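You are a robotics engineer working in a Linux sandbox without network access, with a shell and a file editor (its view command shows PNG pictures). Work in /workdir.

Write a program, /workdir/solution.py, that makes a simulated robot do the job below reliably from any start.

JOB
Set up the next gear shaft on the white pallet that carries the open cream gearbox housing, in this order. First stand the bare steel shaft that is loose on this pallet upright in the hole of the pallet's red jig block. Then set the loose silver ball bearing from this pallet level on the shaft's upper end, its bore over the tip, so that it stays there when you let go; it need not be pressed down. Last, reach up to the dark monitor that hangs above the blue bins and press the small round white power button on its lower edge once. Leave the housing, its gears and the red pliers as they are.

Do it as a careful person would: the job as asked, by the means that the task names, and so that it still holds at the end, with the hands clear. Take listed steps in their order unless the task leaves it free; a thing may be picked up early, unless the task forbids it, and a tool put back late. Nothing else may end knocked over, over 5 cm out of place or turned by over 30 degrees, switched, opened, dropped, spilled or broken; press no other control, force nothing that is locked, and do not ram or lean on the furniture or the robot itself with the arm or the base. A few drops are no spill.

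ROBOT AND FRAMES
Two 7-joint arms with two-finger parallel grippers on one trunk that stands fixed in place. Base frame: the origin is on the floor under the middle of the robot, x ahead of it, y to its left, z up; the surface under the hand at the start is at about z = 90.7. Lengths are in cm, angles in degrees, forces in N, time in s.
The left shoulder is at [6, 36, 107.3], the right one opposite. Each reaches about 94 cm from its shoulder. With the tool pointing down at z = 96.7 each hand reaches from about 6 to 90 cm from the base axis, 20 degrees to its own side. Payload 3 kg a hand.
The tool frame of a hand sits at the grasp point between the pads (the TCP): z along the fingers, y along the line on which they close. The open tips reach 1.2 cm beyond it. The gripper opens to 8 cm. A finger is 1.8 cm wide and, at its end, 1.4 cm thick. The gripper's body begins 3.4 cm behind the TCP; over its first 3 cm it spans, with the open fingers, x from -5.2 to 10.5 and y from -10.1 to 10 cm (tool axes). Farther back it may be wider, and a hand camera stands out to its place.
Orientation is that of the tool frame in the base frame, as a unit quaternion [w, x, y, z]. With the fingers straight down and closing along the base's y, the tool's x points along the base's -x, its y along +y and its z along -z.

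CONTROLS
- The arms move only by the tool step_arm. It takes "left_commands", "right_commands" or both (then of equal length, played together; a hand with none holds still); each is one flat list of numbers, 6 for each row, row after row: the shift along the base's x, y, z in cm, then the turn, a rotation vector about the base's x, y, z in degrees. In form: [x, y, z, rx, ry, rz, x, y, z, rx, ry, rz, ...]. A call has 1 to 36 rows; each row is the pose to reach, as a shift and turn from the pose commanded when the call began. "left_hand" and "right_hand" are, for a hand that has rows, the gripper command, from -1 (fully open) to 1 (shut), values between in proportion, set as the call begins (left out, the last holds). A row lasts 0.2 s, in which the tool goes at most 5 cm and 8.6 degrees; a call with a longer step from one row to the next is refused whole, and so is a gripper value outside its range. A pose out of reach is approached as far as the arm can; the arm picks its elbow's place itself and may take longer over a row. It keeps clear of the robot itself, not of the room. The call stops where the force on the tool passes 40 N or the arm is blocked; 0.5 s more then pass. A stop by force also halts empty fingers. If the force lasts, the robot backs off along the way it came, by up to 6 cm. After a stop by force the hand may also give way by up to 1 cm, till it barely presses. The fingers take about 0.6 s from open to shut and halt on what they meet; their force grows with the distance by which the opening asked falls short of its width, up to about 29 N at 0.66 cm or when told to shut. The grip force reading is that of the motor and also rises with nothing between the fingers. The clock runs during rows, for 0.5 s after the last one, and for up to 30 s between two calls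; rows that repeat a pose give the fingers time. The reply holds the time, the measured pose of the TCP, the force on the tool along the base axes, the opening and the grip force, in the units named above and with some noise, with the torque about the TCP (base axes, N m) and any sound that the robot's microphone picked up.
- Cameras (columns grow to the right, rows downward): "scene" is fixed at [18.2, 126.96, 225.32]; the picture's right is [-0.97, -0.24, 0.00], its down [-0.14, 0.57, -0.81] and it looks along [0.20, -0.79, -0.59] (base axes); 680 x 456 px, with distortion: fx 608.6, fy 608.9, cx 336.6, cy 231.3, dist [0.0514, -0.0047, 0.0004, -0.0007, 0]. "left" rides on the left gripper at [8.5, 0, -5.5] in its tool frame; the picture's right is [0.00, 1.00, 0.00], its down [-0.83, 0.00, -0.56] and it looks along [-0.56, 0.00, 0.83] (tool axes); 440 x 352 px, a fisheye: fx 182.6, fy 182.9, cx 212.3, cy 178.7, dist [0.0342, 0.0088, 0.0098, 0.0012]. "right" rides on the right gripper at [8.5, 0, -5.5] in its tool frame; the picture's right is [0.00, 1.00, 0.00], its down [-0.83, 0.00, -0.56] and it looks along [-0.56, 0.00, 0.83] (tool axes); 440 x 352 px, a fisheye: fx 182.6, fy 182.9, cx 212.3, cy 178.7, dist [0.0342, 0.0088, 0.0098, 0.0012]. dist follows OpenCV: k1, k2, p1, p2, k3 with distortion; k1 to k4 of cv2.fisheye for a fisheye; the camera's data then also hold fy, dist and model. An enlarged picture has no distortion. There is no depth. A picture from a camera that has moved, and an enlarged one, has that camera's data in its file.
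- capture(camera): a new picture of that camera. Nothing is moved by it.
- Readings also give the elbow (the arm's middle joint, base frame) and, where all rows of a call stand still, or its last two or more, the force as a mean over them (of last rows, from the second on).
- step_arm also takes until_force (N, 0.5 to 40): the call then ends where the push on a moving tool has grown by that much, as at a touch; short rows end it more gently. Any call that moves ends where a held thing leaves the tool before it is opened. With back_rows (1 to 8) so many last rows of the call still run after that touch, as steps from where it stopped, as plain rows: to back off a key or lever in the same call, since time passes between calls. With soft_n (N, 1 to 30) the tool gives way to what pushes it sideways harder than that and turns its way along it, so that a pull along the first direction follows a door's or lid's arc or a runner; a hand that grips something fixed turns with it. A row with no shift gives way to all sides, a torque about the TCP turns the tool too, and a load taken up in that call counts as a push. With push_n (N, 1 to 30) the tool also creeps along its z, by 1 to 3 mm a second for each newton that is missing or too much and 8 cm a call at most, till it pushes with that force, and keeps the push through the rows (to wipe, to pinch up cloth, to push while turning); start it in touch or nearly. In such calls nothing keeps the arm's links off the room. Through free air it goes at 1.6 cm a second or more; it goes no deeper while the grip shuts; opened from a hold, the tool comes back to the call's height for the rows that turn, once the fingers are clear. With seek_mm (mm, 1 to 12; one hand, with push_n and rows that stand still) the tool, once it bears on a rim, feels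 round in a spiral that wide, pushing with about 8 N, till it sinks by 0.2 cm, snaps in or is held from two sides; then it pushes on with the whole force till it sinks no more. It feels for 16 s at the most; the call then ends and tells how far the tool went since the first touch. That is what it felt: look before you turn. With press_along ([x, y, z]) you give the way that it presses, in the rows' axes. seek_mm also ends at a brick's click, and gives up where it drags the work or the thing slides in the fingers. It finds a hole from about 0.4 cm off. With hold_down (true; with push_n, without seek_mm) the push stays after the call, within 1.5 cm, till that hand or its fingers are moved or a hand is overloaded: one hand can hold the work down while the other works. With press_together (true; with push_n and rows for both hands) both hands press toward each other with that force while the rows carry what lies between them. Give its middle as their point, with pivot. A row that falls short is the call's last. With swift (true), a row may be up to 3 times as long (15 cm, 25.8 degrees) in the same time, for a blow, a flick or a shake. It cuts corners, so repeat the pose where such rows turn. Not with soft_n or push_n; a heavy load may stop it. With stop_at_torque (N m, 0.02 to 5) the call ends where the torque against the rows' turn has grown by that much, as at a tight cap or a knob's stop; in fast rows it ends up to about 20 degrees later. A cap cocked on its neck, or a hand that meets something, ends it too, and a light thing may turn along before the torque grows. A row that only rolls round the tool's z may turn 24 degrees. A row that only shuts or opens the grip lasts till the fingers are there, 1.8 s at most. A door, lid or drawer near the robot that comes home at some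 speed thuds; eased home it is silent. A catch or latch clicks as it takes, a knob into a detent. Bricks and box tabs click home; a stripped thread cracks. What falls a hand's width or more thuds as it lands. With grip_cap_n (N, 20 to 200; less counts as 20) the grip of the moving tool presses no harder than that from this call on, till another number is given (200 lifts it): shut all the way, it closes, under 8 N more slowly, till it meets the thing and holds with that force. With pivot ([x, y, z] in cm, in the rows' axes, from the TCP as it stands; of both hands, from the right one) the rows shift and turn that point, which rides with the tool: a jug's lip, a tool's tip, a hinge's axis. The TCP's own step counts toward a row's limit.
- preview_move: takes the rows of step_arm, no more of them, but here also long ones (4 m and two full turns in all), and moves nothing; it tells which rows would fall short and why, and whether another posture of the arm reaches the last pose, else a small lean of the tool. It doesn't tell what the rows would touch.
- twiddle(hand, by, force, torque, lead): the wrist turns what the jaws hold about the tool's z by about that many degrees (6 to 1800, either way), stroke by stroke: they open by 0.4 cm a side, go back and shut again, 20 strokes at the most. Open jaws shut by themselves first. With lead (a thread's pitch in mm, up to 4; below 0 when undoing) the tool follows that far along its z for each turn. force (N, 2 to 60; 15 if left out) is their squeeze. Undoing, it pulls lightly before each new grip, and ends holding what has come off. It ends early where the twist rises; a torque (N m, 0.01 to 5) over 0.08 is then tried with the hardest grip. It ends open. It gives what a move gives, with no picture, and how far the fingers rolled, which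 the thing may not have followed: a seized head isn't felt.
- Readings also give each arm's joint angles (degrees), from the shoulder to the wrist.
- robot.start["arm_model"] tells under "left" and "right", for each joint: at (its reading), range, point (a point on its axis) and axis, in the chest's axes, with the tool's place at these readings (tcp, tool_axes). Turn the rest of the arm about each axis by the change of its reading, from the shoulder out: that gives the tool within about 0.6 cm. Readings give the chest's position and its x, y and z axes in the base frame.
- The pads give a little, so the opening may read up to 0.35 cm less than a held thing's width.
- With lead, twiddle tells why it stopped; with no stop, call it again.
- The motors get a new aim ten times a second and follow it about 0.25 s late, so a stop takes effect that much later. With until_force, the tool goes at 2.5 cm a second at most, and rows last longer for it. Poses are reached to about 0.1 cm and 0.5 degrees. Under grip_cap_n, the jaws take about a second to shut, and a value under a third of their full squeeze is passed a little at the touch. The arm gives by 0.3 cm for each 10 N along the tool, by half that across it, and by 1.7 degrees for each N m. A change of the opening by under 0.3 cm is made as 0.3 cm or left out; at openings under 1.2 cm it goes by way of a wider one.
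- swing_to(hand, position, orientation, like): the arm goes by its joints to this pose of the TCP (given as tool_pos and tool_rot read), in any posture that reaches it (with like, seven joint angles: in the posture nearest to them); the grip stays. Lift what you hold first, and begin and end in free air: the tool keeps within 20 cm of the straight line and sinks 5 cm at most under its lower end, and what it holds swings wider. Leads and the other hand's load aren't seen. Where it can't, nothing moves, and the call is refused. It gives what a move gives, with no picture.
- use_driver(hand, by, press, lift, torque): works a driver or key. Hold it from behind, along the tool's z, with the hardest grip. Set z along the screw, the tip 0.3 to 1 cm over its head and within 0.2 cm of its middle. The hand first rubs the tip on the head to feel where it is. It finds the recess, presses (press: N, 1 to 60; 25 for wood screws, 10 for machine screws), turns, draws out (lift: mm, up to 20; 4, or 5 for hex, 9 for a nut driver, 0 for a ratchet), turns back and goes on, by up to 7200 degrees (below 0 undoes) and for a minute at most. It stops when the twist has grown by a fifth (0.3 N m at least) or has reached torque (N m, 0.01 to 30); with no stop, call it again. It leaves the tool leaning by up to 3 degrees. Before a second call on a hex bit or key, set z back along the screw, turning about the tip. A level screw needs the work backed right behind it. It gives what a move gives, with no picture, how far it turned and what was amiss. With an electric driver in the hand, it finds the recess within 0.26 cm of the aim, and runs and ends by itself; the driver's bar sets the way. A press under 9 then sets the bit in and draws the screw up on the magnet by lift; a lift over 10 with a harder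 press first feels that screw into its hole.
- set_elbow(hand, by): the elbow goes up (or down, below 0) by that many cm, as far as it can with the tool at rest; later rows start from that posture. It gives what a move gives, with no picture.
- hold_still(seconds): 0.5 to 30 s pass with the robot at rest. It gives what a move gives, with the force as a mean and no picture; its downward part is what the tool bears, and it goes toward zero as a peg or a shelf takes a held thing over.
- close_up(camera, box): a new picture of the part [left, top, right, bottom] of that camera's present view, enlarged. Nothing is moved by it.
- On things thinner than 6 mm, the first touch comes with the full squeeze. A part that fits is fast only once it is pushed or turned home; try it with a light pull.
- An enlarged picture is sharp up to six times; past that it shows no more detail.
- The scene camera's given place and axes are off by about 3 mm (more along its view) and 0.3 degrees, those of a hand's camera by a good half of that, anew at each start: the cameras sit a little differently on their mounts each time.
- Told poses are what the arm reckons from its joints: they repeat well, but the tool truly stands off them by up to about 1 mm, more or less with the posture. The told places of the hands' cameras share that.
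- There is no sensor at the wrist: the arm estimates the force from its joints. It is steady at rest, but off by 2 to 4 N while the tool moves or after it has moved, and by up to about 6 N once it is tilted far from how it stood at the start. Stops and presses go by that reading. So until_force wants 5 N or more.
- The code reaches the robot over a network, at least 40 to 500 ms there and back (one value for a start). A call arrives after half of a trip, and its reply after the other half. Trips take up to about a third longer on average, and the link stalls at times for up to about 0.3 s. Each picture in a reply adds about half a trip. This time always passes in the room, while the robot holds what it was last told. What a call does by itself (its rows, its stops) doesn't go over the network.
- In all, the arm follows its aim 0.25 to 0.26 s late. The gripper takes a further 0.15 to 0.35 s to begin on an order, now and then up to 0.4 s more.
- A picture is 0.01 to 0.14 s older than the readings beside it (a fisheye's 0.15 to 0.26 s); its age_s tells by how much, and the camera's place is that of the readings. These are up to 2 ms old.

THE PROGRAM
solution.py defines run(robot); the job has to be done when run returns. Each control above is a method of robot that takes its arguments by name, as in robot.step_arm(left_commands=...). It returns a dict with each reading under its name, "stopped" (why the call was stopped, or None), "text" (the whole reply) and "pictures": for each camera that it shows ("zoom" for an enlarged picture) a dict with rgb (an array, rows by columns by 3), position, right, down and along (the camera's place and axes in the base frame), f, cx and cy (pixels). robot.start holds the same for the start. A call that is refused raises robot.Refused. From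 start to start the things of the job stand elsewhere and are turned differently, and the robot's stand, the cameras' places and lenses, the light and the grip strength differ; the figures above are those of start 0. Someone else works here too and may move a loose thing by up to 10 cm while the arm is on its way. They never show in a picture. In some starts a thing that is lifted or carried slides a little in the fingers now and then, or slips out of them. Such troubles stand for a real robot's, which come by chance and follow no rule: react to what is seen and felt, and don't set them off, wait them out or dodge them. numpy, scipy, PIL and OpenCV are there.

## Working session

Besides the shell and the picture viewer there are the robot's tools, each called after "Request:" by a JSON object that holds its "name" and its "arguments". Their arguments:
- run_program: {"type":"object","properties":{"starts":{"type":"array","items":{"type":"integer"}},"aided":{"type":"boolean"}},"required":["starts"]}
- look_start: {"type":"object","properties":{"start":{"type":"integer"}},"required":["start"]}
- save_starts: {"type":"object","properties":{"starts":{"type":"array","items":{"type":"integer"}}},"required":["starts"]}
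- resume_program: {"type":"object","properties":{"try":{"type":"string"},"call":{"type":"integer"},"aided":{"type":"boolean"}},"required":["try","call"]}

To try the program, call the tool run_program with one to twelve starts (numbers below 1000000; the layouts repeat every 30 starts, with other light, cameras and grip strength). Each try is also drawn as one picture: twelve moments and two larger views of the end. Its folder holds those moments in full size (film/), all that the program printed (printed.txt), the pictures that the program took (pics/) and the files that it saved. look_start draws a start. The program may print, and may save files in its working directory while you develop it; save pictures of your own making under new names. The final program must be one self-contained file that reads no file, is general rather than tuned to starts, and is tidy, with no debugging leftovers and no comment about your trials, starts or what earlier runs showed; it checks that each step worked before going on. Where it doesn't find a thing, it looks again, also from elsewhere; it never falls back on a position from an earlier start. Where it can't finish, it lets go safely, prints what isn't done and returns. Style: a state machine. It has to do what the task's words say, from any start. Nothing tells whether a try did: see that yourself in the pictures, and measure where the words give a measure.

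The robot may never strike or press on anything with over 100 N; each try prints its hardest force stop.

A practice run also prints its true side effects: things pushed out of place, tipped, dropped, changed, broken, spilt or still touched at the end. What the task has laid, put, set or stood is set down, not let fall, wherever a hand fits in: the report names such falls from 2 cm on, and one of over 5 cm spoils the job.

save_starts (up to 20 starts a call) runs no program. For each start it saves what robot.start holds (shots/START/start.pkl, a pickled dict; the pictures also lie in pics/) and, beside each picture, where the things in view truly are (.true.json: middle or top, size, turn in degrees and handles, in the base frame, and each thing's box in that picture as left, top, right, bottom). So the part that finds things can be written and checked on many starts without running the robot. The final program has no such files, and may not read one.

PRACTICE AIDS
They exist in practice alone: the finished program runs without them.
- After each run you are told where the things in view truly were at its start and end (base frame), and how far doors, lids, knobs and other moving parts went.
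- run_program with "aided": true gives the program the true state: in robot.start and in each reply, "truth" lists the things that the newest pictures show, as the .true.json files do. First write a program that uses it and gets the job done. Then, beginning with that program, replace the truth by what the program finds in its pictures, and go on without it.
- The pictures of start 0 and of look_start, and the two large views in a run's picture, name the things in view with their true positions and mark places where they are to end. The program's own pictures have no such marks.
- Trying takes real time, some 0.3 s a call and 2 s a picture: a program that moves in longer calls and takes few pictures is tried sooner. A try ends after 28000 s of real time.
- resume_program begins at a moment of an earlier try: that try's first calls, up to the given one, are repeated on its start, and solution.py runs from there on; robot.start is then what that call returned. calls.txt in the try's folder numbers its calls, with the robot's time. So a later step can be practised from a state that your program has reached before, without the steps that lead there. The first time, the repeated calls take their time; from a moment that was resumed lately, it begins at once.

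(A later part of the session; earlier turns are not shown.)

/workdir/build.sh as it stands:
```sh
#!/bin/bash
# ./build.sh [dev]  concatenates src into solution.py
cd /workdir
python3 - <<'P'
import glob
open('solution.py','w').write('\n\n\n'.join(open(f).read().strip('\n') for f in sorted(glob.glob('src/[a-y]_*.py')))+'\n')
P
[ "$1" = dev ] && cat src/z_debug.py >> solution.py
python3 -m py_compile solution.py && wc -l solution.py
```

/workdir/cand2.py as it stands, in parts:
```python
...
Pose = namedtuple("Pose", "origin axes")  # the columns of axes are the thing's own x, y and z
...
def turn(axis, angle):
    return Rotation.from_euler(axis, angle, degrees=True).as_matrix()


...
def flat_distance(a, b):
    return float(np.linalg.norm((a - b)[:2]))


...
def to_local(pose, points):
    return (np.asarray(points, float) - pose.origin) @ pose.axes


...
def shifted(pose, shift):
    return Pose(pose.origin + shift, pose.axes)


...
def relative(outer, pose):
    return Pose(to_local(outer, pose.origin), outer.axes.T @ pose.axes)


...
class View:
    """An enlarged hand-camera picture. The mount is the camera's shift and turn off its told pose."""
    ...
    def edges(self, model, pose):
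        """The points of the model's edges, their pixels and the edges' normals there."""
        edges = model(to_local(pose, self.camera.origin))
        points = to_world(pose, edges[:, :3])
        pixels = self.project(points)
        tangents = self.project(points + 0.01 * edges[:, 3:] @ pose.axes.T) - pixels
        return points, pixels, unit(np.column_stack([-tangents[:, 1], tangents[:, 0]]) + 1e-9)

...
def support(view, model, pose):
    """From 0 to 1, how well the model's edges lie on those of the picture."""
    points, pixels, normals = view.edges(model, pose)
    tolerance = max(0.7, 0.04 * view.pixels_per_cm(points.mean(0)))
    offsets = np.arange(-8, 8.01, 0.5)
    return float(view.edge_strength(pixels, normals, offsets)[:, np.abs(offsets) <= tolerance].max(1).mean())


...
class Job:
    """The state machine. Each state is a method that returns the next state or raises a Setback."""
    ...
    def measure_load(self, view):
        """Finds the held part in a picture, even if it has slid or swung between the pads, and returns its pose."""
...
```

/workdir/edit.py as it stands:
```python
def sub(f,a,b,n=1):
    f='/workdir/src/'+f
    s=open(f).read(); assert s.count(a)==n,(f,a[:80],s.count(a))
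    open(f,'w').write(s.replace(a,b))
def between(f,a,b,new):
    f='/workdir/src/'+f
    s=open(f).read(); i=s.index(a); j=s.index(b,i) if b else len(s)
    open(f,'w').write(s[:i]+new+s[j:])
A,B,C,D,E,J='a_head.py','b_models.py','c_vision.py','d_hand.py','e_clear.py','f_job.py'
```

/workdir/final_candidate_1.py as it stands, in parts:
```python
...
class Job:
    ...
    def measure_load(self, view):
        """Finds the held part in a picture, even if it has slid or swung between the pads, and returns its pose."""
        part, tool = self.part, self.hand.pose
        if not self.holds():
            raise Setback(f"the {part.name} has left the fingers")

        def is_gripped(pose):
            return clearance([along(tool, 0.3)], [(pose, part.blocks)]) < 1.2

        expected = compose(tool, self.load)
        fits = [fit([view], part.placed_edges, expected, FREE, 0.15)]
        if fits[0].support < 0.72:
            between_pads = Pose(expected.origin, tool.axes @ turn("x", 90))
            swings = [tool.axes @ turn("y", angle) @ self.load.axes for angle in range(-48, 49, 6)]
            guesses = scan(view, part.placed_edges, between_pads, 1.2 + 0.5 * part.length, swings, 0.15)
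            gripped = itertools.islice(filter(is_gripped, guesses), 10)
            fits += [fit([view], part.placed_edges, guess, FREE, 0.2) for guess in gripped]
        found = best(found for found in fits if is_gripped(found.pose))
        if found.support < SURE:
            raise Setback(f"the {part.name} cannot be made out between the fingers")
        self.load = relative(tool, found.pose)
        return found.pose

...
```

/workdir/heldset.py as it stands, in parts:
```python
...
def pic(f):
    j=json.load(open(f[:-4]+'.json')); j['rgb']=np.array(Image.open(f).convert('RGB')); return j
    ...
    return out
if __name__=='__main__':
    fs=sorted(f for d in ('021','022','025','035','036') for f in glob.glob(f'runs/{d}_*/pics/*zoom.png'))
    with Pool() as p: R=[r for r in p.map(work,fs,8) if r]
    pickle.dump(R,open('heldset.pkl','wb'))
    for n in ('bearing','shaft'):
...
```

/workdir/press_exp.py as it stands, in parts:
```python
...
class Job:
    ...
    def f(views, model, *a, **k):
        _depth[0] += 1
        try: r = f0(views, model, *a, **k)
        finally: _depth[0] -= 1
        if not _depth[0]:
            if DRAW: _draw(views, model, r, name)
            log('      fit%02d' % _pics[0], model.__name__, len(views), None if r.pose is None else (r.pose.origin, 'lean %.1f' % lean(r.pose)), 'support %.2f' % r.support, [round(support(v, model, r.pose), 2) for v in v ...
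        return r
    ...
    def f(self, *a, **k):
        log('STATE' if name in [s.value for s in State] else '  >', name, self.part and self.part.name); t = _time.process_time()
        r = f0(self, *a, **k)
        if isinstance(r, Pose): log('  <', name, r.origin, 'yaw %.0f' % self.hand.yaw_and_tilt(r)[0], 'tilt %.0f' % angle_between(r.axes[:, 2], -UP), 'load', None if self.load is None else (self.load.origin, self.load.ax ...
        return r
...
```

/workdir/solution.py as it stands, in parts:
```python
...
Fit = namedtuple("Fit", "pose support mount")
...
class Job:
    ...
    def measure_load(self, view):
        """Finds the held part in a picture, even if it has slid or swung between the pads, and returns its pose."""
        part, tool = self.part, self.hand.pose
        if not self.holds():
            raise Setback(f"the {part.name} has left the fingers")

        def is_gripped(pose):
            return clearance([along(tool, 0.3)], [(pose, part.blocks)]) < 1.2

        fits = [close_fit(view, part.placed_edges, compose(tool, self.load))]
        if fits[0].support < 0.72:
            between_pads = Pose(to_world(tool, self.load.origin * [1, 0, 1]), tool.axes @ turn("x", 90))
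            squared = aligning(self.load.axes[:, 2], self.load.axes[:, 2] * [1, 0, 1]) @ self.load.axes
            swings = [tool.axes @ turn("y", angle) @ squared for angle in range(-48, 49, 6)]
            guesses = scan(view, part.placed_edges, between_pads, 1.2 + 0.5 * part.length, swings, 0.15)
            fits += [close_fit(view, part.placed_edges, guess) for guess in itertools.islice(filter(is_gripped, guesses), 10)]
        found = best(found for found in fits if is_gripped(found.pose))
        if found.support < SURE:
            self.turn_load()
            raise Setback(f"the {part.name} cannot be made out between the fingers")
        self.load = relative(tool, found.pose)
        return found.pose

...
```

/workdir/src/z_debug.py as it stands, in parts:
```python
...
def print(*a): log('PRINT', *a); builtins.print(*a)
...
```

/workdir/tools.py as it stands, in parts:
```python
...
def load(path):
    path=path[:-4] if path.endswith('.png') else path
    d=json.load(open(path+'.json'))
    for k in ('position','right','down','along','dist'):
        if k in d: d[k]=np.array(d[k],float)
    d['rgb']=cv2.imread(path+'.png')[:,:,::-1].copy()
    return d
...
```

```bash
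cd /workdir && export OMP_NUM_THREADS=1 OPENBLAS_NUM_THREADS=1; cat > heldeval3.py <<'P'
import sys
from heldset import *
import cand2 as N
from scipy.spatial.transform import Rotation
from types import SimpleNamespace as NS
R=pickle.load(open('heldset.pkl','rb'))
def one(a):
    k,(f,name,tool,ref,sup)=a
    tool=N.Pose(*tool); ref=N.Pose(*ref); v=N.View(pic(f),np.zeros(6)); rng=np.random.default_rng(k+1000); out=[]
    part=N.BEARING if name=='bearing' else N.SHAFT
    for i,(sig,tilt) in enumerate(((.03,.5),(.15,1.5),(.3,5))):
        e=N.Pose(ref.origin+rng.normal(0,sig,3),Rotation.from_rotvec(np.radians(rng.normal(0,tilt,3))).as_matrix()@ref.axes)
        if (name,i) not in (('bearing',1),('shaft',2)): continue
        job=NS(part=part,hand=NS(pose=tool),holds=lambda:True,load=N.relative(tool,e),turn_load=lambda:None)
        try:
            p=N.Job.measure_load(job,v)
            if N.flat_distance(p.origin,ref.origin)>.2: print('FALSE',f,'%.2f'%sup,'%.2f'%N.support(v,part.placed_edges,p),len(v.edges(part.placed_edges,p)[0]),len(v.edges(part.placed_edges,ref)[0]),N.to_local(tool,ref.origin).round(2),flush=True)
        except N.Setback: print('rej',f,'%.2f'%sup,N.to_local(tool,ref.origin).round(2),(tool.axes.T@ref.axes[:,2]).round(3),'tcp z %.1f'%tool.origin[2],flush=True)
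if __name__=='__main__':
    with Pool() as p: p.map(one,list(enumerate(R)),4)
P
time python3 heldeval3.py
```

```text
rej runs/021_start30/pics/033_zoom.png 0.86 [0.01 0.22 8.27] [-0.013 -0.006 -1.   ] tcp z 106.7
rej runs/021_start32/pics/035_zoom.png 0.78 [0.24 0.09 7.77] [-0.009  0.008 -1.   ] tcp z 106.7
rej runs/021_start37/pics/054_zoom.png 0.90 [-0.06  0.19  7.97] [ 0.004 -0.001 -1.   ] tcp z 100.0
rej runs/021_start46/pics/038_zoom.png 0.79 [ 0.47 -0.17  7.79] [-0.005 -0.    -1.   ] tcp z 100.8
rej runs/021_start47/pics/029_zoom.png 0.87 [0.31 0.13 7.66] [ 0.001  0.001 -1.   ] tcp z 100.0
FALSE runs/021_start48/pics/104_zoom.png 0.60 0.61 131 402 [0.17 0.2  1.4 ]
FALSE runs/025_start64/pics/039_zoom.png 0.73 0.68 311 305 [ 0.25 -0.11  7.97]
rej runs/035_start7/pics/031_zoom.png 0.82 [0.21 0.2  8.08] [-0.006 -0.007 -1.   ] tcp z 100.0
rej runs/036_start106/pics/033_zoom.png 0.75 [0.22 0.14 7.88] [-0.01   0.005 -1.   ] tcp z 103.9
rej runs/036_start106/pics/039_zoom.png 0.71 [0.19 0.17 7.87] [-0.006  0.001 -1.   ] tcp z 100.7
rej runs/036_start111/pics/029_zoom.png 0.90 [ 0.28 -0.24  7.87] [-0.004  0.001 -1.   ] tcp z 99.9
rej runs/036_start111/pics/039_zoom.png 0.77 [ 0.31 -0.22  7.88] [-0.005  0.003 -1.   ] tcp z 100.7
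real	2m44.356s
user	5m12.040s
sys	0m14.072s
```

```bash
cd /workdir && export OMP_NUM_THREADS=1 OPENBLAS_NUM_THREADS=1; cat > heldeval4.py <<'P'
import sys, importlib
from heldset import *
from types import SimpleNamespace as NS
R=pickle.load(open('heldset.pkl','rb'))
N=importlib.import_module(sys.argv[1])
def one(a):
    k,(f,name,tool,ref,sup)=a
    tool=N.Pose(*tool); ref=N.Pose(*ref); v=N.View(pic(f),np.zeros(6)); rng=np.random.default_rng(k+2000)
    part=N.BEARING if name=='bearing' else N.SHAFT
    tool=N.shifted(tool,tool.axes[:,1]*(N.to_local(tool,ref.origin)[1]+rng.normal(0,.04)))
    load=N.relative(tool,ref); sw=N.turn('y',rng.normal(0,12 if name=='shaft' else 5))
    load=N.Pose(sw@load.origin+rng.normal(0,1,3)*([.2,.15,.8] if name=='shaft' else [.2,.15,.3]),sw@load.axes)
    job=NS(part=part,hand=NS(pose=tool),holds=lambda:True,load=load,turn_load=lambda:None)
    try:
        p=N.Job.measure_load(job,v)
        if np.linalg.norm(p.origin-ref.origin)>.15: print('FALSE',name,f[5:],'%.2f'%sup,'%.2f'%N.support(v,part.placed_edges,p),(p.origin-ref.origin).round(2),flush=True)
    except N.Setback: print('rej',name,f[5:],'%.2f'%sup,flush=True)
if __name__=='__main__':
    with Pool() as p: p.map(one,[x for x in enumerate(R) if x[1][1] in sys.argv[2:]],4)
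P
time python3 heldeval4.py cand2 shaft bearing
```

```text
FALSE bearing 021_start48/pics/104_zoom.png 0.60 0.62 [-0.92  1.7  -0.87]
real	2m47.030s
user	5m13.468s
sys	0m17.229s
```

```bash
cd /workdir && python3 - <<'P'
from PIL import Image
ims=[Image.open(f'runs/021_start48/pics/{n}_zoom.png') for n in ('104',)]
ims[0].resize((660,660)).save('/tmp/m.png')
P
grep -n "PRINT\|STATE\|support" runs/021_start48/log.txt | sed -n 28,60p | cut -c1-170
```

```text
99:      fit18 bearing_edges 2 (array([63.16,  7.01, 91.9 ]), 'lean 0.5') support 0.83 [0.82, 0.85] 
100:STATE pick_part bearing
106:      fit19 bearing_edges 1 (array([63.16,  6.98, 92.06]), 'lean 0.3') support 0.86  
109:      fit20 bearing_edges 1 (array([63.15,  6.98, 92.07]), 'lean 0.9') support 0.60  
110:PRINT Setback: the bearing is no longer where it was seen.
111:STATE recover bearing
112:STATE find_part bearing
116:      fit21 bearing_edges 1 (array([63.29,  7.11, 91.86]), 'lean 0.1') support 0.55  
121:      fit22 bearing_edges 2 (array([63.15,  7.  , 91.92]), 'lean 0.4') support 0.83 [0.81, 0.85] 
122:STATE pick_part bearing
128:      fit23 bearing_edges 1 (array([63.15,  6.97, 92.04]), 'lean 0.3') support 0.86  
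131:      fit24 bearing_edges 1 (array([63.13,  6.97, 92.04]), 'lean 0.9') support 0.59  
132:PRINT Setback: the bearing is no longer where it was seen.
133:STATE recover bearing
134:STATE find_part bearing
138:      fit25 bearing_edges 1 (array([63.28,  7.08, 91.88]), 'lean 0.1') support 0.55  
143:      fit26 bearing_edges 2 (array([63.15,  7.  , 91.9 ]), 'lean 0.4') support 0.83 [0.82, 0.84] 
144:STATE pick_part bearing
150:      fit27 bearing_edges 1 (array([63.15,  6.95, 92.03]), 'lean 0.3') support 0.86  
153:      fit28 bearing_edges 1 (array([63.13,  6.98, 92.04]), 'lean 0.8') support 0.60  
155:STATE place_part bearing
161:      fit29 bearing_edges 1 (array([ 62.29,  -0.96, 107.5 ]), 'lean 0.2') support 0.82  
163:      fit30 seated_shaft_edges 1 (array([62.25, -0.97, 92.85]), 'lean 0.2') support 0.79  
170:      fit31 bearing_edges 1 (array([ 62.26,  -0.96, 102.76]), 'lean 0.3') support 0.80  
174:STATE check_part bearing
179:      fit32 bearing_edges 2 (array([ 62.24,  -0.94, 102.55]), 'lean 1.9') support 0.85 [0.84, 0.86] 
180:STATE find_button None
186:      fit33 button_edges 1 (array([ 81.89,  -2.62, 146.58]), 'lean 94.8') support 0.96  
189:      fit34 button_edges 1 (array([ 81.38,  -2.52, 146.27]), 'lean 95.6') support 0.99  
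192:      fit35 button_edges 1 (array([ 81.41,  -2.82, 146.33]), 'lean 97.2') support 0.92  
195:      fit36 button_edges 1 (array([ 81.54,  -2.65, 146.35]), 'lean 98.4') support 0.95  
196:STATE check_screen None
199:STATE press_button None
```

View /tmp/m.png

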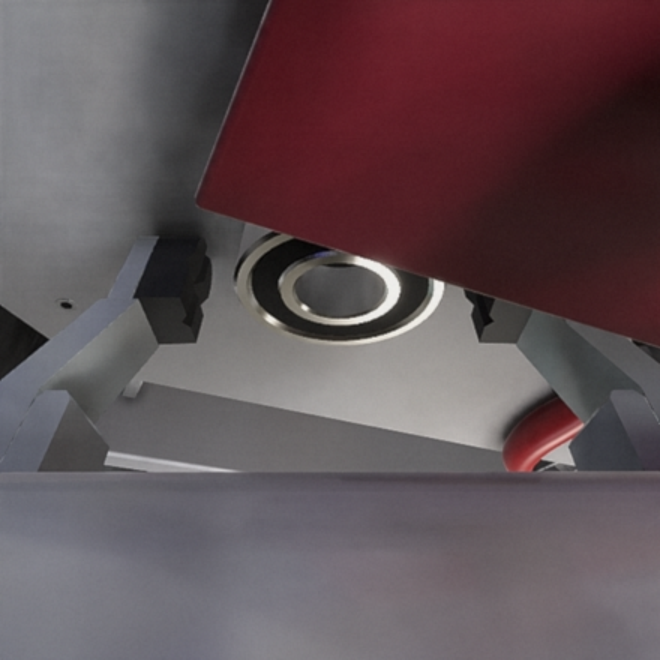

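```bash
cd /workdir && python3 - <<'P'
exec(open('edit.py').read())
sub(J,'''            fits += [close_fit(view, part.placed_edges, guess) for guess in itertools.islice(filter(is_gripped, guesses), 10)]
''','''            gripped = itertools.islice(filter(is_gripped, guesses), 10)
            fits += [close_fit(view, part.placed_edges, guess) for guess in gripped]
''')
P
cat > blind_tail.py <<'P'

_cf, _ml, _blind, _count = close_fit, Job.measure_load, [False], {}
def close_fit(view, model, guess):
    return Fit(guess, 0.0, None) if _blind[0] else _cf(view, model, guess)
def _measure(self, view):
    n = _count[self.part.name] = _count.get(self.part.name, 0) + 1
    _blind[0] = n in (1, 4)
    return _ml(self, view)
Job.measure_load = _measure
P
./build.sh dev && cat blind_tail.py >> solution.py
```

```text
1308 solution.py
```

Request:
{"name": "run_program", "arguments": {"starts": [111,7]}}

```text
start 111: the program ran to its end; ended at 270 s after 122 calls; force stops 0; side effects: none; picture: runs/037_start111/film.png
truly, at the start (base frame, cm): steel shaft middle [66.1, -9.3, 97.4], turned 114.0 degrees; near jig's hole top [62.2, 3.9, 92.8], turned 180.0 degrees; ball bearing middle [67.3, 14.4, 92.7], turned -45.0 degrees; mouth of the shaft's upper journal top [66.1, -9.3, 101.9], turned 114.0 degrees; oil bottle cap middle [88.2, -22.2, 130.2], turned -180.0 degrees; oil bottle middle [88.2, -22.2, 126.3], turned -180.0 degrees; 4 mm hex driver bit middle [89.4, 24.7, 108.2], turned -180.0 degrees; 5 mm hex driver bit middle [89.4, 23.1, 108.2], turned -180.0 degrees; green acknowledge button middle [93.4, 31.4, 111.1], slid to -0.0 (shut 0.0, open 0.3); thumb screw middle [66.5, 64.3, 100.8], turned 180.0 degrees; pliers handle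 middle [51.9, 17.0, 92.6], turned to 30.0 degrees (shut 0.0, open 38.0); gearbox cover middle [46.4, -66.8, 102.9], turned -180.0 degrees; parts bin middle [99.4, -36.0, 129.4], turned -180.0 degrees; track roller middle [68.6, -34.2, 88.0], turned to 0.0 degrees (shut 0.0, open 360.0); track roller middle [68.6, -38.7, 88.0], turned to 0.0 degrees (shut 0.0, open 360.0); cross screwdriver middle [77.0, 48.0, 93.5], turned -172.0 degrees
truly, at the end (base frame, cm): steel shaft middle [62.2, 4.0, 98.2], turned 114.0 degrees; near jig's hole top [62.2, 4.0, 92.8], turned 180.0 degrees; ball bearing middle [62.2, 4.0, 103.4], turned -94.0 degrees; mouth of the shaft's upper journal top [62.2, 4.0, 102.7], turned 114.0 degrees; monitor power button middle [82.0, 2.3, 146.6], slid to -0.0 (shut 0.0, open 0.2); track roller middle [36.0, -38.7, 88.0], turned to 0.0 degrees (shut 0.0, open 360.0); gearbox cover middle [46.4, -66.8, 102.9], turned -180.0 degrees; track roller middle [36.0, -34.2, 88.0], turned to 0.0 degrees (shut 0.0, open 360.0); track roller middle [36.0, -43.3, 88.0], turned to 0.0 degrees (shut 0.0, open 360.0); track roller middle [36.0, 29.5, 88.0], turned to 0.0 degrees (shut 0.0, open 360.0); track roller middle [36.0, -29.6, 88.0], turned to 0.0 degrees (shut 0.0, open 360.0); track roller middle [36.0, -47.8, 88.0], turned to 0.0 degrees (shut 0.0, open 360.0); pliers handle middle [51.9, 17.1, 92.6], turned to 30.0 degrees (shut 0.0, open 38.0); track roller middle [36.0, 25.0, 88.0], turned to 0.0 degrees (shut 0.0, open 360.0); track roller middle [36.0, -25.1, 88.0], turned to 0.0 degrees (shut 0.0, open 360.0); track roller middle [36.0, -52.4, 88.0], turned to -0.0 degrees (shut 0.0, open 360.0)
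truly, parts that move: green acknowledge button slides from 0 (shut) to 3 (open) mm: -0 at the start, -0 to -0 on the way, -0 at the end; pliers handle turns from 0 (shut) to 38 (open) degrees: 30 at the start, 30 to 30 on the way, 30 at the end; track roller turns from 0 (shut) to 360 (open) degrees: 0 at the start, 0 to 0 on the way, 0 at the end; track roller turns from 0 (shut) to 360 (open) degrees: 0 at the start, 0 to 0 on the way, 0 at the end; track roller turns from 0 (shut) to 360 (open) degrees: 0 at the start, 0 to 0 on the way, 0 at the end; track roller turns from 0 (shut) to 360 (open) degrees: 0 at the start, 0 to 0 on the way, 0 at the end; track roller turns from 0 (shut) to 360 (open) degrees: 0 at the start, 0 to 0 on the way, 0 at the end; track roller turns from 0 (shut) to 360 (open) degrees: 0 at the start, 0 to 0 on the way, 0 at the end
Setback: the shaft cannot be made out between the fingers.
Setback: the shaft cannot be made out between the fingers.
Setback: the bearing cannot be made out between the fingers.
Setback: the bearing cannot be made out between the fingers.

start 7: the program ran to its end; ended at 264 s after 124 calls; force stops 0; side effects: none; picture: runs/037_start7/film.png
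truly, at the start (base frame, cm): steel shaft middle [54.6, -0.8, 97.4], turned -155.0 degrees; near jig's hole top [64.5, -0.1, 92.8], turned 166.0 degrees; ball bearing middle [63.3, 14.0, 92.7], turned -143.0 degrees; mouth of the shaft's upper journal top [54.6, -0.8, 101.9], turned -155.0 degrees; oil bottle cap middle [88.2, -22.2, 130.2], turned -180.0 degrees; oil bottle middle [88.2, -22.2, 126.3], turned -180.0 degrees; 5 mm hex driver bit middle [89.4, 23.1, 108.2], turned -180.0 degrees; thumb screw middle [66.5, 64.3, 100.8], turned 180.0 degrees; pliers handle middle [51.9, 17.0, 92.6], turned to 30.0 degrees (shut 0.0, open 38.0); gearbox cover middle [46.4, -66.8, 102.9], turned -180.0 degrees; parts bin middle [99.4, -36.0, 129.4], turned -180.0 degrees; track roller middle [68.6, -34.2, 88.0], turned to 0.0 degrees (shut 0.0, open 360.0); track roller middle [68.6, -38.7, 88.0], turned to 0.0 degrees (shut 0.0, open 360.0); cross screwdriver middle [77.0, 48.0, 93.5], turned -172.0 degrees; track roller middle [68.6, -29.6, 88.0], turned to 0.0 degrees (shut 0.0, open 360.0); track roller middle [68.6, 29.5, 88.0], turned to 0.0 degrees (shut 0.0, open 360.0)
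truly, at the end (base frame, cm): steel shaft middle [64.5, 0.0, 98.2], turned 155.0 degrees; near jig's hole top [64.5, -0.1, 92.8], turned 166.0 degrees; ball bearing middle [64.5, 0.0, 103.4], turned -144.0 degrees; mouth of the shaft's upper journal top [64.5, 0.0, 102.7], turned 155.0 degrees; monitor power button middle [82.0, 2.3, 146.6], slid to -0.0 (shut 0.0, open 0.2); gearbox cover middle [46.4, -66.8, 102.9], turned -180.0 degrees; track roller middle [36.0, -38.7, 88.0], turned to 0.0 degrees (shut 0.0, open 360.0); track roller middle [36.0, -34.2, 88.0], turned to 0.0 degrees (shut 0.0, open 360.0); track roller middle [36.0, -43.3, 88.0], turned to 0.0 degrees (shut 0.0, open 360.0); track roller middle [36.0, 29.5, 88.0], turned to 0.0 degrees (shut 0.0, open 360.0); track roller middle [36.0, -29.6, 88.0], turned to 0.0 degrees (shut 0.0, open 360.0); track roller middle [36.0, -47.8, 88.0], turned to 0.0 degrees (shut 0.0, open 360.0); pliers handle middle [51.9, 17.0, 92.6], turned to 30.0 degrees (shut 0.0, open 38.0); track roller middle [36.0, 25.0, 88.0], turned to 0.0 degrees (shut 0.0, open 360.0); track roller middle [36.0, -25.1, 88.0], turned to 0.0 degrees (shut 0.0, open 360.0); track roller middle [36.0, -52.4, 88.0], turned to -0.0 degrees (shut 0.0, open 360.0)
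truly, parts that move: pliers handle turns from 0 (shut) to 38 (open) degrees: 30 at the start, 30 to 30 on the way, 30 at the end; track roller turns from 0 (shut) to 360 (open) degrees: 0 at the start, 0 to 0 on the way, 0 at the end; track roller turns from 0 (shut) to 360 (open) degrees: 0 at the start, 0 to 0 on the way, 0 at the end; track roller turns from 0 (shut) to 360 (open) degrees: 0 at the start, 0 to 0 on the way, 0 at the end; track roller turns from 0 (shut) to 360 (open) degrees: 0 at the start, 0 to 0 on the way, 0 at the end; track roller turns from 0 (shut) to 360 (open) degrees: 0 at the start, 0 to 0 on the way, 0 at the end; track roller turns from 0 (shut) to 360 (open) degrees: 0 at the start, 0 to 0 on the way, 0 at the end; track roller turns from 0 (shut) to 360 (open) degrees: 0 at the start, 0 to 0 on the way, 0 at the end
Setback: the shaft cannot be made out between the fingers.
Setback: the shaft cannot be made out between the fingers.
Setback: the bearing cannot be made out between the fingers.
Setback: the bearing cannot be made out between the fingers.
```

```bash
cd /workdir && ./build.sh && awk 'length>125' solution.py | wc -l && cp solution.py final_candidate_2.py && md5sum solution.py
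```

```text
1239 solution.py
0
c5fd6d77d286daa0e33f67b061d673e3  solution.py
```

Request:
{"name": "run_program", "arguments": {"starts": [112,113,114,115,116,117,118,119,120,121,122,123]}}

```text
start 112: the program ran to its end; ended at 213 s after 106 calls; force stops 0; side effects: none; picture: runs/038_start112/film.png
truly, at the start (base frame, cm): steel shaft middle [53.1, -11.3, 97.4], turned -140.0 degrees; near jig's hole top [58.8, 0.9, 92.8], turned 3.0 degrees; ball bearing middle [57.7, 14.0, 92.7], turned -69.0 degrees; mouth of the shaft's upper journal top [53.1, -11.3, 101.9], turned -140.0 degrees; oil bottle middle [83.2, -22.2, 126.3], turned -180.0 degrees; parts bin middle [94.4, -36.0, 129.4], turned -180.0 degrees; thumb screw middle [61.5, 64.3, 100.8], turned 180.0 degrees; cross screwdriver middle [72.0, 48.0, 93.5], turned -172.0 degrees; parts bin middle [91.9, -11.5, 129.4], turned 180.0 degrees; track roller middle [63.6, -34.2, 88.0], turned to 0.0 degrees (shut 0.0, open 360.0); track roller middle [63.6, -38.7, 88.0], turned to 0.0 degrees (shut 0.0, open 360.0); track roller middle [63.6, -29.6, 88.0], turned to 0.0 degrees (shut 0.0, open 360.0); track roller middle [63.6, 29.5, 88.0], turned to 0.0 degrees (shut 0.0, open 360.0); track roller middle [63.6, -43.3, 88.0], turned to 0.0 degrees (shut 0.0, open 360.0); pliers handle middle [46.9, 17.0, 92.6], turned to 30.0 degrees (shut 0.0, open 38.0); parts bin middle [94.4, -39.0, 108.9], turned -180.0 degrees
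truly, at the end (base frame, cm): steel shaft middle [58.8, 0.9, 98.2], turned -139.0 degrees; near jig's hole top [58.8, 0.9, 92.8], turned 3.0 degrees; ball bearing middle [58.8, 0.9, 103.4], turned -66.0 degrees; mouth of the shaft's upper journal top [58.8, 0.9, 102.7], turned -139.0 degrees; monitor power button middle [77.0, 2.3, 146.6], slid to -0.0 (shut 0.0, open 0.2); gearbox cover middle [41.4, -66.8, 102.9], turned -180.0 degrees; pliers handle middle [46.9, 17.0, 92.6], turned to 30.0 degrees (shut 0.0, open 38.0); track roller middle [31.0, -38.7, 88.0], turned to 0.0 degrees (shut 0.0, open 360.0); track roller middle [31.0, -34.2, 88.0], turned to 0.0 degrees (shut 0.0, open 360.0); track roller middle [31.0, -43.3, 88.0], turned to 0.0 degrees (shut 0.0, open 360.0); track roller middle [31.0, 29.5, 88.0], turned to 0.0 degrees (shut 0.0, open 360.0); track roller middle [31.0, -29.6, 88.0], turned to 0.0 degrees (shut 0.0, open 360.0); track roller middle [31.0, -47.8, 88.0], turned to 0.0 degrees (shut 0.0, open 360.0); thumb screw middle [61.5, 64.3, 100.8], turned 180.0 degrees; circlip pliers middle [45.7, 12.8, 92.6], turned -33.0 degrees; track roller middle [31.0, 25.0, 88.0], turned to 0.0 degrees (shut 0.0, open 360.0)
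truly, parts that move: track roller turns from 0 (shut) to 360 (open) degrees: 0 at the start, 0 to 0 on the way, 0 at the end; track roller turns from 0 (shut) to 360 (open) degrees: 0 at the start, 0 to 0 on the way, 0 at the end; track roller turns from 0 (shut) to 360 (open) degrees: 0 at the start, 0 to 0 on the way, 0 at the end; track roller turns from 0 (shut) to 360 (open) degrees: 0 at the start, 0 to 0 on the way, 0 at the end; track roller turns from 0 (shut) to 360 (open) degrees: 0 at the start, 0 to 0 on the way, 0 at the end; pliers handle turns from 0 (shut) to 38 (open) degrees: 30 at the start, 30 to 30 on the way, 30 at the end; track roller turns from 0 (shut) to 360 (open) degrees: 0 at the start, 0 to 0 on the way, 0 at the end; track roller turns from 0 (shut) to 360 (open) degrees: 0 at the start, 0 to 0 on the way, 0 at the end
Setback: the bearing is no longer where it was seen.

start 113: the program ran to its end; ended at 226 s after 108 calls; force stops 0; side effects: none; picture: runs/038_start113/film.png
truly, at the start (base frame, cm): steel shaft middle [52.5, -16.0, 97.4], turned -81.0 degrees; near jig's hole top [59.7, -4.1, 92.8], turned 79.0 degrees; ball bearing middle [62.3, 12.2, 92.7], turned -98.0 degrees; mouth of the shaft's upper journal top [52.5, -16.0, 101.9], turned -81.0 degrees; thumb screw middle [61.5, 59.3, 100.8], turned 180.0 degrees; parts bin middle [94.4, -41.0, 129.4], turned -180.0 degrees; 4 mm hex driver bit middle [84.4, 19.7, 108.2], turned -180.0 degrees; 5 mm hex driver bit middle [84.4, 18.1, 108.2], turned -180.0 degrees; parts bin middle [91.9, -16.5, 129.4], turned 180.0 degrees; cross screwdriver middle [72.0, 43.0, 93.5], turned -172.0 degrees; track roller middle [63.6, -34.6, 88.0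], turned to 0.0 degrees (shut 0.0, open 360.0); track roller middle [63.6, -39.2, 88.0], turned to 0.0 degrees (shut 0.0, open 360.0); track roller middle [63.6, -30.1, 88.0], turned to 0.0 degrees (shut 0.0, open 360.0); gearbox cover middle [61.5, 69.1, 102.9], turned 180.0 degrees; track roller middle [63.6, -43.7, 88.0], turned to 0.0 degrees (shut 0.0, open 360.0); press ram middle [97.5, 51.5, 121.4], slid to -0.0 (shut 0.0, open 6.1)
truly, at the end (base frame, cm): steel shaft middle [59.7, -4.0, 98.2], turned -81.0 degrees; near jig's hole top [59.7, -4.1, 92.8], turned 79.0 degrees; ball bearing middle [59.7, -4.0, 103.4], turned -92.0 degrees; mouth of the shaft's upper journal top [59.7, -4.0, 102.7], turned -81.0 degrees; monitor power button middle [77.0, -2.7, 146.6], slid to -0.0 (shut 0.0, open 0.2); thumb screw middle [61.5, 59.3, 100.8], turned 180.0 degrees; track roller middle [31.0, -39.2, 88.0], turned to 0.0 degrees (shut 0.0, open 360.0); track roller middle [31.0, -34.6, 88.0], turned to 0.0 degrees (shut 0.0, open 360.0); input shaft middle [39.9, -9.3, 99.8], turned to -0.0 degrees (shut 0.0, open 360.0); small gear assembly middle [39.5, -9.3, 99.8], turned -180.0 degrees; track roller middle [31.0, -43.7, 88.0], turned to 0.0 degrees (shut 0.0, open 360.0); track roller middle [31.0, -30.1, 88.0], turned to 0.0 degrees (shut 0.0, open 360.0); track roller middle [31.0, -48.3, 88.0], turned to 0.0 degrees (shut 0.0, open 360.0); track roller middle [31.0, -25.5, 88.0], turned to 0.0 degrees (shut 0.0, open 360.0); track roller middle [31.0, 24.5, 88.0], turned to 0.0 degrees (shut 0.0, open 360.0); gearbox cover middle [41.4, -71.8, 102.9], turned -180.0 degrees
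truly, parts that move: track roller turns from 0 (shut) to 360 (open) degrees: 0 at the start, 0 to 0 on the way, 0 at the end; track roller turns from 0 (shut) to 360 (open) degrees: 0 at the start, 0 to 0 on the way, 0 at the end; track roller turns from 0 (shut) to 360 (open) degrees: 0 at the start, 0 to 0 on the way, 0 at the end; track roller turns from 0 (shut) to 360 (open) degrees: 0 at the start, 0 to 0 on the way, 0 at the end; press ram slides from 0 (shut) to 61 (open) mm: -0 at the start, -0 to -0 on the way, -0 at the end; track roller turns from 0 (shut) to 360 (open) degrees: 0 at the start, 0 to 0 on the way, 0 at the end; track roller turns from 0 (shut) to 360 (open) degrees: 0 at the start, 0 to 0 on the way, 0 at the end; input shaft turns from 0 (shut) to 360 (open) degrees: -0 at the start, -0 to -0 on the way, -0 at the end
Setback: the shaft did not come to bear on its seat.

start 114: the program ran to its end; ended at 203 s after 106 calls; force stops 0; side effects: none; picture: runs/038_start114/film.png
truly, at the start (base frame, cm): steel shaft middle [54.9, -11.6, 97.4], turned 171.0 degrees; near jig's hole top [57.0, -0.7, 92.8], turned -156.0 degrees; ball bearing middle [57.8, 13.9, 92.7], turned 74.0 degrees; mouth of the shaft's upper journal top [54.9, -11.6, 101.9], turned 171.0 degrees; oil bottle middle [83.2, -22.2, 126.3], turned -180.0 degrees; 4 mm hex driver bit middle [84.4, 24.7, 108.2], turned -180.0 degrees; 5 mm hex driver bit middle [84.4, 23.1, 108.2], turned -180.0 degrees; parts bin middle [94.4, -36.0, 129.4], turned -180.0 degrees; thumb screw middle [61.5, 64.3, 100.8], turned 180.0 degrees; cross screwdriver middle [72.0, 48.0, 93.5], turned -172.0 degrees; parts bin middle [91.9, -11.5, 129.4],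 turned 180.0 degrees; track roller middle [63.6, -34.2, 88.0], turned to 0.0 degrees (shut 0.0, open 360.0); track roller middle [63.6, -38.7, 88.0], turned to 0.0 degrees (shut 0.0, open 360.0); track roller middle [63.6, -29.6, 88.0], turned to 0.0 degrees (shut 0.0, open 360.0); track roller middle [63.6, 29.5, 88.0], turned to 0.0 degrees (shut 0.0, open 360.0); track roller middle [63.6, -43.3, 88.0], turned to 0.0 degrees (shut 0.0, open 360.0)
truly, at the end (base frame, cm): steel shaft middle [57.0, -0.7, 98.2], turned 171.0 degrees; near jig's hole top [57.0, -0.7, 92.8], turned -156.0 degrees; ball bearing middle [57.0, -0.7, 103.4], turned 74.0 degrees; mouth of the shaft's upper journal top [57.0, -0.7, 102.7], turned 171.0 degrees; monitor power button middle [77.0, 2.3, 146.6], slid to -0.0 (shut 0.0, open 0.2); gearbox cover middle [41.4, -66.8, 102.9], turned -180.0 degrees; pliers handle middle [46.9, 17.0, 92.6], turned to 30.0 degrees (shut 0.0, open 38.0); track roller middle [31.0, -38.7, 88.0], turned to 0.0 degrees (shut 0.0, open 360.0); track roller middle [31.0, -34.2, 88.0], turned to 0.0 degrees (shut 0.0, open 360.0); track roller middle [31.0, -43.3, 88.0], turned to 0.0 degrees (shut 0.0, open 360.0); track roller middle [31.0, -29.6, 88.0], turned to 0.0 degrees (shut 0.0, open 360.0); track roller middle [31.0, 29.5, 88.0], turned to 0.0 degrees (shut 0.0, open 360.0); track roller middle [31.0, -47.8, 88.0], turned to 0.0 degrees (shut 0.0, open 360.0); thumb screw middle [61.5, 64.3, 100.8], turned 180.0 degrees; circlip pliers middle [45.7, 12.8, 92.6], turned -33.0 degrees; track roller middle [31.0, -25.1, 88.0], turned to 0.0 degrees (shut 0.0, open 360.0)
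truly, parts that move: track roller turns from 0 (shut) to 360 (open) degrees: 0 at the start, 0 to 0 on the way, 0 at the end; track roller turns from 0 (shut) to 360 (open) degrees: 0 at the start, 0 to 0 on the way, 0 at the end; track roller turns from 0 (shut) to 360 (open) degrees: 0 at the start, 0 to 0 on the way, 0 at the end; track roller turns from 0 (shut) to 360 (open) degrees: 0 at the start, 0 to 0 on the way, 0 at the end; track roller turns from 0 (shut) to 360 (open) degrees: 0 at the start, 0 to 0 on the way, 0 at the end; track roller turns from 0 (shut) to 360 (open) degrees: 0 at the start, 0 to 0 on the way, 0 at the end; track roller turns from 0 (shut) to 360 (open) degrees: 0 at the start, 0 to 0 on the way, 0 at the end; track roller turns from 0 (shut) to 360 (open) degrees: 0 at the start, 0 to 0 on the way, 0 at the end
Setback: the bearing is no longer where it was seen.

start 115: the program ran to its end; ended at 170 s after 86 calls; force stops 0; side effects: none; picture: runs/038_start115/film.png
truly, at the start (base frame, cm): steel shaft middle [55.7, -11.5, 97.4], turned 98.0 degrees; near jig's hole top [54.3, -2.8, 92.8], turned 102.0 degrees; ball bearing middle [52.7, 13.2, 92.7], turned 3.0 degrees; mouth of the shaft's upper journal top [55.7, -11.5, 101.9], turned 98.0 degrees; oil bottle middle [78.2, -27.2, 126.3], turned -180.0 degrees; parts bin middle [89.4, -41.0, 129.4], turned -180.0 degrees; 4 mm hex driver bit middle [79.4, 19.7, 108.2], turned -180.0 degrees; parts bin middle [86.9, -16.5, 129.4], turned 180.0 degrees; 5 mm hex driver bit middle [79.4, 18.1, 108.2], turned -180.0 degrees; thumb screw middle [56.5, 59.3, 100.8], turned 180.0 degrees; press ram middle [92.5, 51.5, 121.4], slid to -0.0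 (shut 0.0, open 6.1); cross screwdriver middle [67.0, 43.0, 93.5], turned -172.0 degrees; parts bin middle [89.4, -44.0, 108.9], turned -180.0 degrees; washer middle [86.9, -7.7, 124.7], turned 150.0 degrees; track roller middle [58.6, -34.6, 88.0], turned to 0.0 degrees (shut 0.0, open 360.0); track roller middle [58.6, -39.2, 88.0], turned to 0.0 degrees (shut 0.0, open 360.0)
truly, at the end (base frame, cm): steel shaft middle [54.3, -2.7, 98.2], turned 98.0 degrees; near jig's hole top [54.3, -2.8, 92.8], turned 102.0 degrees; ball bearing middle [54.3, -2.7, 103.4], turned 8.0 degrees; mouth of the shaft's upper journal top [54.3, -2.7, 102.7], turned 98.0 degrees; monitor power button middle [72.0, -2.7, 146.6], slid to -0.0 (shut 0.0, open 0.2); thumb screw middle [56.5, 59.3, 100.8], turned 180.0 degrees; track roller middle [58.6, -39.2, 88.0], turned to 0.0 degrees (shut 0.0, open 360.0); track roller middle [58.6, -34.6, 88.0], turned to 0.0 degrees (shut 0.0, open 360.0); track roller middle [58.6, -43.7, 88.0], turned to 0.0 degrees (shut 0.0, open 360.0); input shaft middle [34.9, -9.3, 99.8], turned to -0.0 degrees (shut 0.0, open 360.0); small gear assembly middle [34.5, -9.3, 99.8], turned -180.0 degrees; track roller middle [58.6, -30.1, 88.0], turned to 0.0 degrees (shut 0.0, open 360.0); cross screwdriver middle [67.0, 43.0, 93.5], turned -172.0 degrees; track roller middle [58.6, -48.3, 88.0], turned to 0.0 degrees (shut 0.0, open 360.0); track roller middle [26.0, -39.2, 88.0], turned to 0.0 degrees (shut 0.0, open 360.0); track roller middle [26.0, -34.6, 88.0], turned to 0.0 degrees (shut 0.0, open 360.0)
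truly, parts that move: press ram slides from 0 (shut) to 61 (open) mm: -0 at the start, -0 to -0 on the way, -0 at the end; track roller turns from 0 (shut) to 360 (open) degrees: 0 at the start, 0 to 0 on the way, 0 at the end; track roller turns from 0 (shut) to 360 (open) degrees: 0 at the start, 0 to 0 on the way, 0 at the end; track roller turns from 0 (shut) to 360 (open) degrees: 0 at the start, 0 to 0 on the way, 0 at the end; input shaft turns from 0 (shut) to 360 (open) degrees: -0 at the start, -0 to -0 on the way, -0 at the end; track roller turns from 0 (shut) to 360 (open) degrees: 0 at the start, 0 to 0 on the way, 0 at the end; track roller turns from 0 (shut) to 360 (open) degrees: 0 at the start, 0 to 0 on the way, 0 at the end; track roller turns from 0 (shut) to 360 (open) degrees: 0 at the start, 0 to 0 on the way, 0 at the end

start 116: the program ran to its end; ended at 204 s after 96 calls; force stops 0; side effects: none; picture: runs/038_start116/film.png
truly, at the start (base frame, cm): steel shaft middle [55.2, -8.3, 97.4], turned -172.0 degrees; near jig's hole top [57.2, -1.1, 92.8], turned 180.0 degrees; ball bearing middle [61.4, 9.8, 92.7], turned -103.0 degrees; mouth of the shaft's upper journal top [55.2, -8.3, 101.9], turned -172.0 degrees; oil bottle cap middle [83.2, -27.2, 130.2], turned -180.0 degrees; oil bottle middle [83.2, -27.2, 126.3], turned -180.0 degrees; circlip middle [92.9, -39.2, 124.4], turned 170.0 degrees; circlip middle [92.8, -43.2, 124.4], turned 100.0 degrees; thumb screw middle [61.5, 59.3, 100.8], turned 180.0 degrees; parts bin middle [94.4, -41.0, 129.4], turned -180.0 degrees; circlip middle [96.3, -39.2, 124.4], turned 30.0 degrees; circlip middle [96.4, -43.1, 124.4], turned -40.0 degrees; parts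 bin middle [91.9, -16.5, 129.4], turned 180.0 degrees; cross screwdriver middle [72.0, 43.0, 93.5], turned -172.0 degrees; circlip middle [99.8, -38.6, 124.4], turned -110.0 degrees; track roller middle [63.6, -34.6, 88.0], turned to 0.0 degrees (shut 0.0, open 360.0)
truly, at the end (base frame, cm): steel shaft middle [57.2, -1.1, 98.2], turned -172.0 degrees; near jig's hole top [57.2, -1.1, 92.8], turned -180.0 degrees; ball bearing middle [57.2, -1.1, 103.4], turned -107.0 degrees; mouth of the shaft's upper journal top [57.2, -1.1, 102.7], turned -172.0 degrees; monitor power button middle [77.0, -2.7, 146.6], slid to -0.0 (shut 0.0, open 0.2); thumb screw middle [61.5, 59.3, 100.8], turned 180.0 degrees; track roller middle [31.0, -39.2, 88.0], turned to 0.0 degrees (shut 0.0, open 360.0); track roller middle [31.0, -34.6, 88.0], turned to 0.0 degrees (shut 0.0, open 360.0); input shaft middle [39.9, -9.3, 99.8], turned to -0.0 degrees (shut 0.0, open 360.0); small gear assembly middle [39.5, -9.3, 99.8], turned -180.0 degrees; track roller middle [31.0, -43.7, 88.0], turned to 0.0 degrees (shut 0.0, open 360.0); track roller middle [31.0, -30.1, 88.0], turned to 0.0 degrees (shut 0.0, open 360.0); track roller middle [31.0, -48.3, 88.0], turned to 0.0 degrees (shut 0.0, open 360.0); track roller middle [31.0, -25.5, 88.0], turned to 0.0 degrees (shut 0.0, open 360.0); track roller middle [31.0, 24.5, 88.0], turned to 0.0 degrees (shut 0.0, open 360.0); gearbox cover middle [41.4, -71.8, 102.9], turned -180.0 degrees
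truly, parts that move: track roller turns from 0 (shut) to 360 (open) degrees: 0 at the start, 0 to 0 on the way, 0 at the end; track roller turns from 0 (shut) to 360 (open) degrees: 0 at the start, 0 to 0 on the way, 0 at the end; track roller turns from 0 (shut) to 360 (open) degrees: 0 at the start, 0 to 0 on the way, 0 at the end; input shaft turns from 0 (shut) to 360 (open) degrees: -0 at the start, -0 to -0 on the way, -0 at the end; track roller turns from 0 (shut) to 360 (open) degrees: 0 at the start, 0 to 0 on the way, 0 at the end; track roller turns from 0 (shut) to 360 (open) degrees: 0 at the start, 0 to 0 on the way, 0 at the end; track roller turns from 0 (shut) to 360 (open) degrees: 0 at the start, 0 to 0 on the way, 0 at the end; track roller turns from 0 (shut) to 360 (open) degrees: 0 at the start, 0 to 0 on the way, 0 at the end
Setback: the bearing is no longer where it was seen.

start 117: the program ran to its end; ended at 193 s after 98 calls; force stops 0; side effects: none; picture: runs/038_start117/film.png
truly, at the start (base frame, cm): steel shaft middle [49.8, -11.3, 97.4], turned 2.0 degrees; near jig's hole top [61.5, -3.4, 92.8], turned 6.0 degrees; ball bearing middle [58.8, 9.2, 92.7], turned 130.0 degrees; mouth of the shaft's upper journal top [49.8, -11.3, 101.9], turned 2.0 degrees; thumb screw middle [61.5, 59.3, 100.8], turned 180.0 degrees; parts bin middle [94.4, -41.0, 129.4], turned -180.0 degrees; 5 mm hex driver bit middle [84.4, 18.1, 108.2], turned -180.0 degrees; parts bin middle [91.9, -16.5, 129.4], turned 180.0 degrees; cross screwdriver middle [72.0, 43.0, 93.5], turned -172.0 degrees; track roller middle [63.6, -34.6, 88.0], turned to 0.0 degrees (shut 0.0, open 360.0); track roller middle [63.6, -39.2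, 88.0], turned to 0.0 degrees (shut 0.0, open 360.0); track roller middle [63.6, -30.1, 88.0], turned to 0.0 degrees (shut 0.0, open 360.0); gearbox cover middle [61.5, 69.1, 102.9], turned 180.0 degrees; track roller middle [63.6, -43.7, 88.0], turned to 0.0 degrees (shut 0.0, open 360.0); press ram middle [97.5, 51.5, 121.4], slid to -0.0 (shut 0.0, open 6.1); track roller middle [63.6, -25.5, 88.0], turned to 0.0 degrees (shut 0.0, open 360.0)
truly, at the end (base frame, cm): steel shaft middle [61.5, -3.2, 98.2], turned 2.0 degrees; near jig's hole top [61.5, -3.2, 92.8], turned 6.0 degrees; ball bearing middle [61.5, -3.2, 103.4], turned 130.0 degrees; mouth of the shaft's upper journal top [61.5, -3.2, 102.7], turned 2.0 degrees; monitor power button middle [77.0, -2.7, 146.6], slid to -0.0 (shut 0.0, open 0.2); thumb screw middle [61.5, 59.3, 100.8], turned 180.0 degrees; track roller middle [31.0, -39.2, 88.0], turned to 0.0 degrees (shut 0.0, open 360.0); track roller middle [31.0, -34.6, 88.0], turned to 0.0 degrees (shut 0.0, open 360.0); track roller middle [31.0, -43.7, 88.0], turned to 0.0 degrees (shut 0.0, open 360.0); input shaft middle [39.9, -9.2, 99.8], turned to -0.0 degrees (shut 0.0, open 360.0); small gear assembly middle [39.5, -9.2, 99.8], turned -180.0 degrees; track roller middle [31.0, -30.1, 88.0], turned to 0.0 degrees (shut 0.0, open 360.0); track roller middle [31.0, -48.3, 88.0], turned to 0.0 degrees (shut 0.0, open 360.0); track roller middle [31.0, -25.5, 88.0], turned to 0.0 degrees (shut 0.0, open 360.0); track roller middle [31.0, 24.5, 88.0], turned to 0.0 degrees (shut 0.0, open 360.0); gearbox cover middle [41.4, -71.8, 102.9], turned -180.0 degrees
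truly, parts that move: track roller turns from 0 (shut) to 360 (open) degrees: 0 at the start, 0 to 0 on the way, 0 at the end; track roller turns from 0 (shut) to 360 (open) degrees: 0 at the start, 0 to 0 on the way, 0 at the end; track roller turns from 0 (shut) to 360 (open) degrees: 0 at the start, 0 to 0 on the way, 0 at the end; track roller turns from 0 (shut) to 360 (open) degrees: 0 at the start, 0 to 0 on the way, 0 at the end; press ram slides from 0 (shut) to 61 (open) mm: -0 at the start, -0 to -0 on the way, -0 at the end; track roller turns from 0 (shut) to 360 (open) degrees: 0 at the start, 0 to 0 on the way, 0 at the end; track roller turns from 0 (shut) to 360 (open) degrees: 0 at the start, 0 to 0 on the way, 0 at the end; track roller turns from 0 (shut) to 360 (open) degrees: 0 at the start, 0 to 0 on the way, 0 at the end
Setback: the fingers met something on their way to the bearing.

start 118: the program ran to its end; ended at 184 s after 86 calls; force stops 0; side effects: none; picture: runs/038_start118/film.png
truly, at the start (base frame, cm): steel shaft middle [50.7, -7.7, 97.4], turned 140.0 degrees; near jig's hole top [61.5, -3.4, 92.8], turned -104.0 degrees; ball bearing middle [63.7, 7.7, 92.7], turned -153.0 degrees; mouth of the shaft's upper journal top [50.7, -7.7, 101.9], turned 140.0 degrees; monitor power button middle [77.0, -2.7, 146.6], slid to -0.0 (shut 0.0, open 0.2); oil bottle cap middle [83.2, -27.2, 130.2], turned -180.0 degrees; circlip middle [92.9, -39.2, 124.4], turned 170.0 degrees; circlip middle [92.8, -43.2, 124.4], turned 100.0 degrees; thumb screw middle [61.5, 59.3, 100.8], turned 180.0 degrees; nut middle [89.8, -17.5, 124.7], turned 142.0 degrees; parts bin middle [94.4, -41.0, 129.4], turned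 -180.0 degrees; nut middle [89.8, -15.3, 124.7], turned 119.0 degrees; circlip middle [96.3, -39.2, 124.4], turned 30.0 degrees; nut middle [92.0, -17.7, 124.7], turned 50.0 degrees; nut middle [89.5, -13.2, 124.7], turned 96.0 degrees; circlip middle [96.4, -43.1, 124.4], turned -40.0 degrees
truly, at the end (base frame, cm): steel shaft middle [61.6, -3.4, 98.2], turned 140.0 degrees; near jig's hole top [61.5, -3.4, 92.8], turned -104.0 degrees; ball bearing middle [61.6, -3.4, 103.4], turned -153.0 degrees; mouth of the shaft's upper journal top [61.6, -3.4, 102.7], turned 140.0 degrees; monitor power button middle [77.0, -2.7, 146.6], slid to -0.0 (shut 0.0, open 0.2); thumb screw middle [61.5, 59.3, 100.8], turned 180.0 degrees; track roller middle [31.0, -39.2, 88.0], turned to 0.0 degrees (shut 0.0, open 360.0); track roller middle [31.0, -34.6, 88.0], turned to 0.0 degrees (shut 0.0, open 360.0); input shaft middle [39.9, -9.3, 99.8], turned to 0.0 degrees (shut 0.0, open 360.0); small gear assembly middle [39.5, -9.3, 99.8], turned -180.0 degrees; track roller middle [31.0, -43.7, 88.0], turned to 0.0 degrees (shut 0.0, open 360.0); track roller middle [31.0, -30.1, 88.0], turned to 0.0 degrees (shut 0.0, open 360.0); track roller middle [31.0, -48.3, 88.0], turned to 0.0 degrees (shut 0.0, open 360.0); track roller middle [31.0, -25.5, 88.0], turned to 0.0 degrees (shut 0.0, open 360.0); track roller middle [31.0, 24.5, 88.0], turned to 0.0 degrees (shut 0.0, open 360.0); gearbox cover middle [41.4, -71.8, 102.9], turned -180.0 degrees
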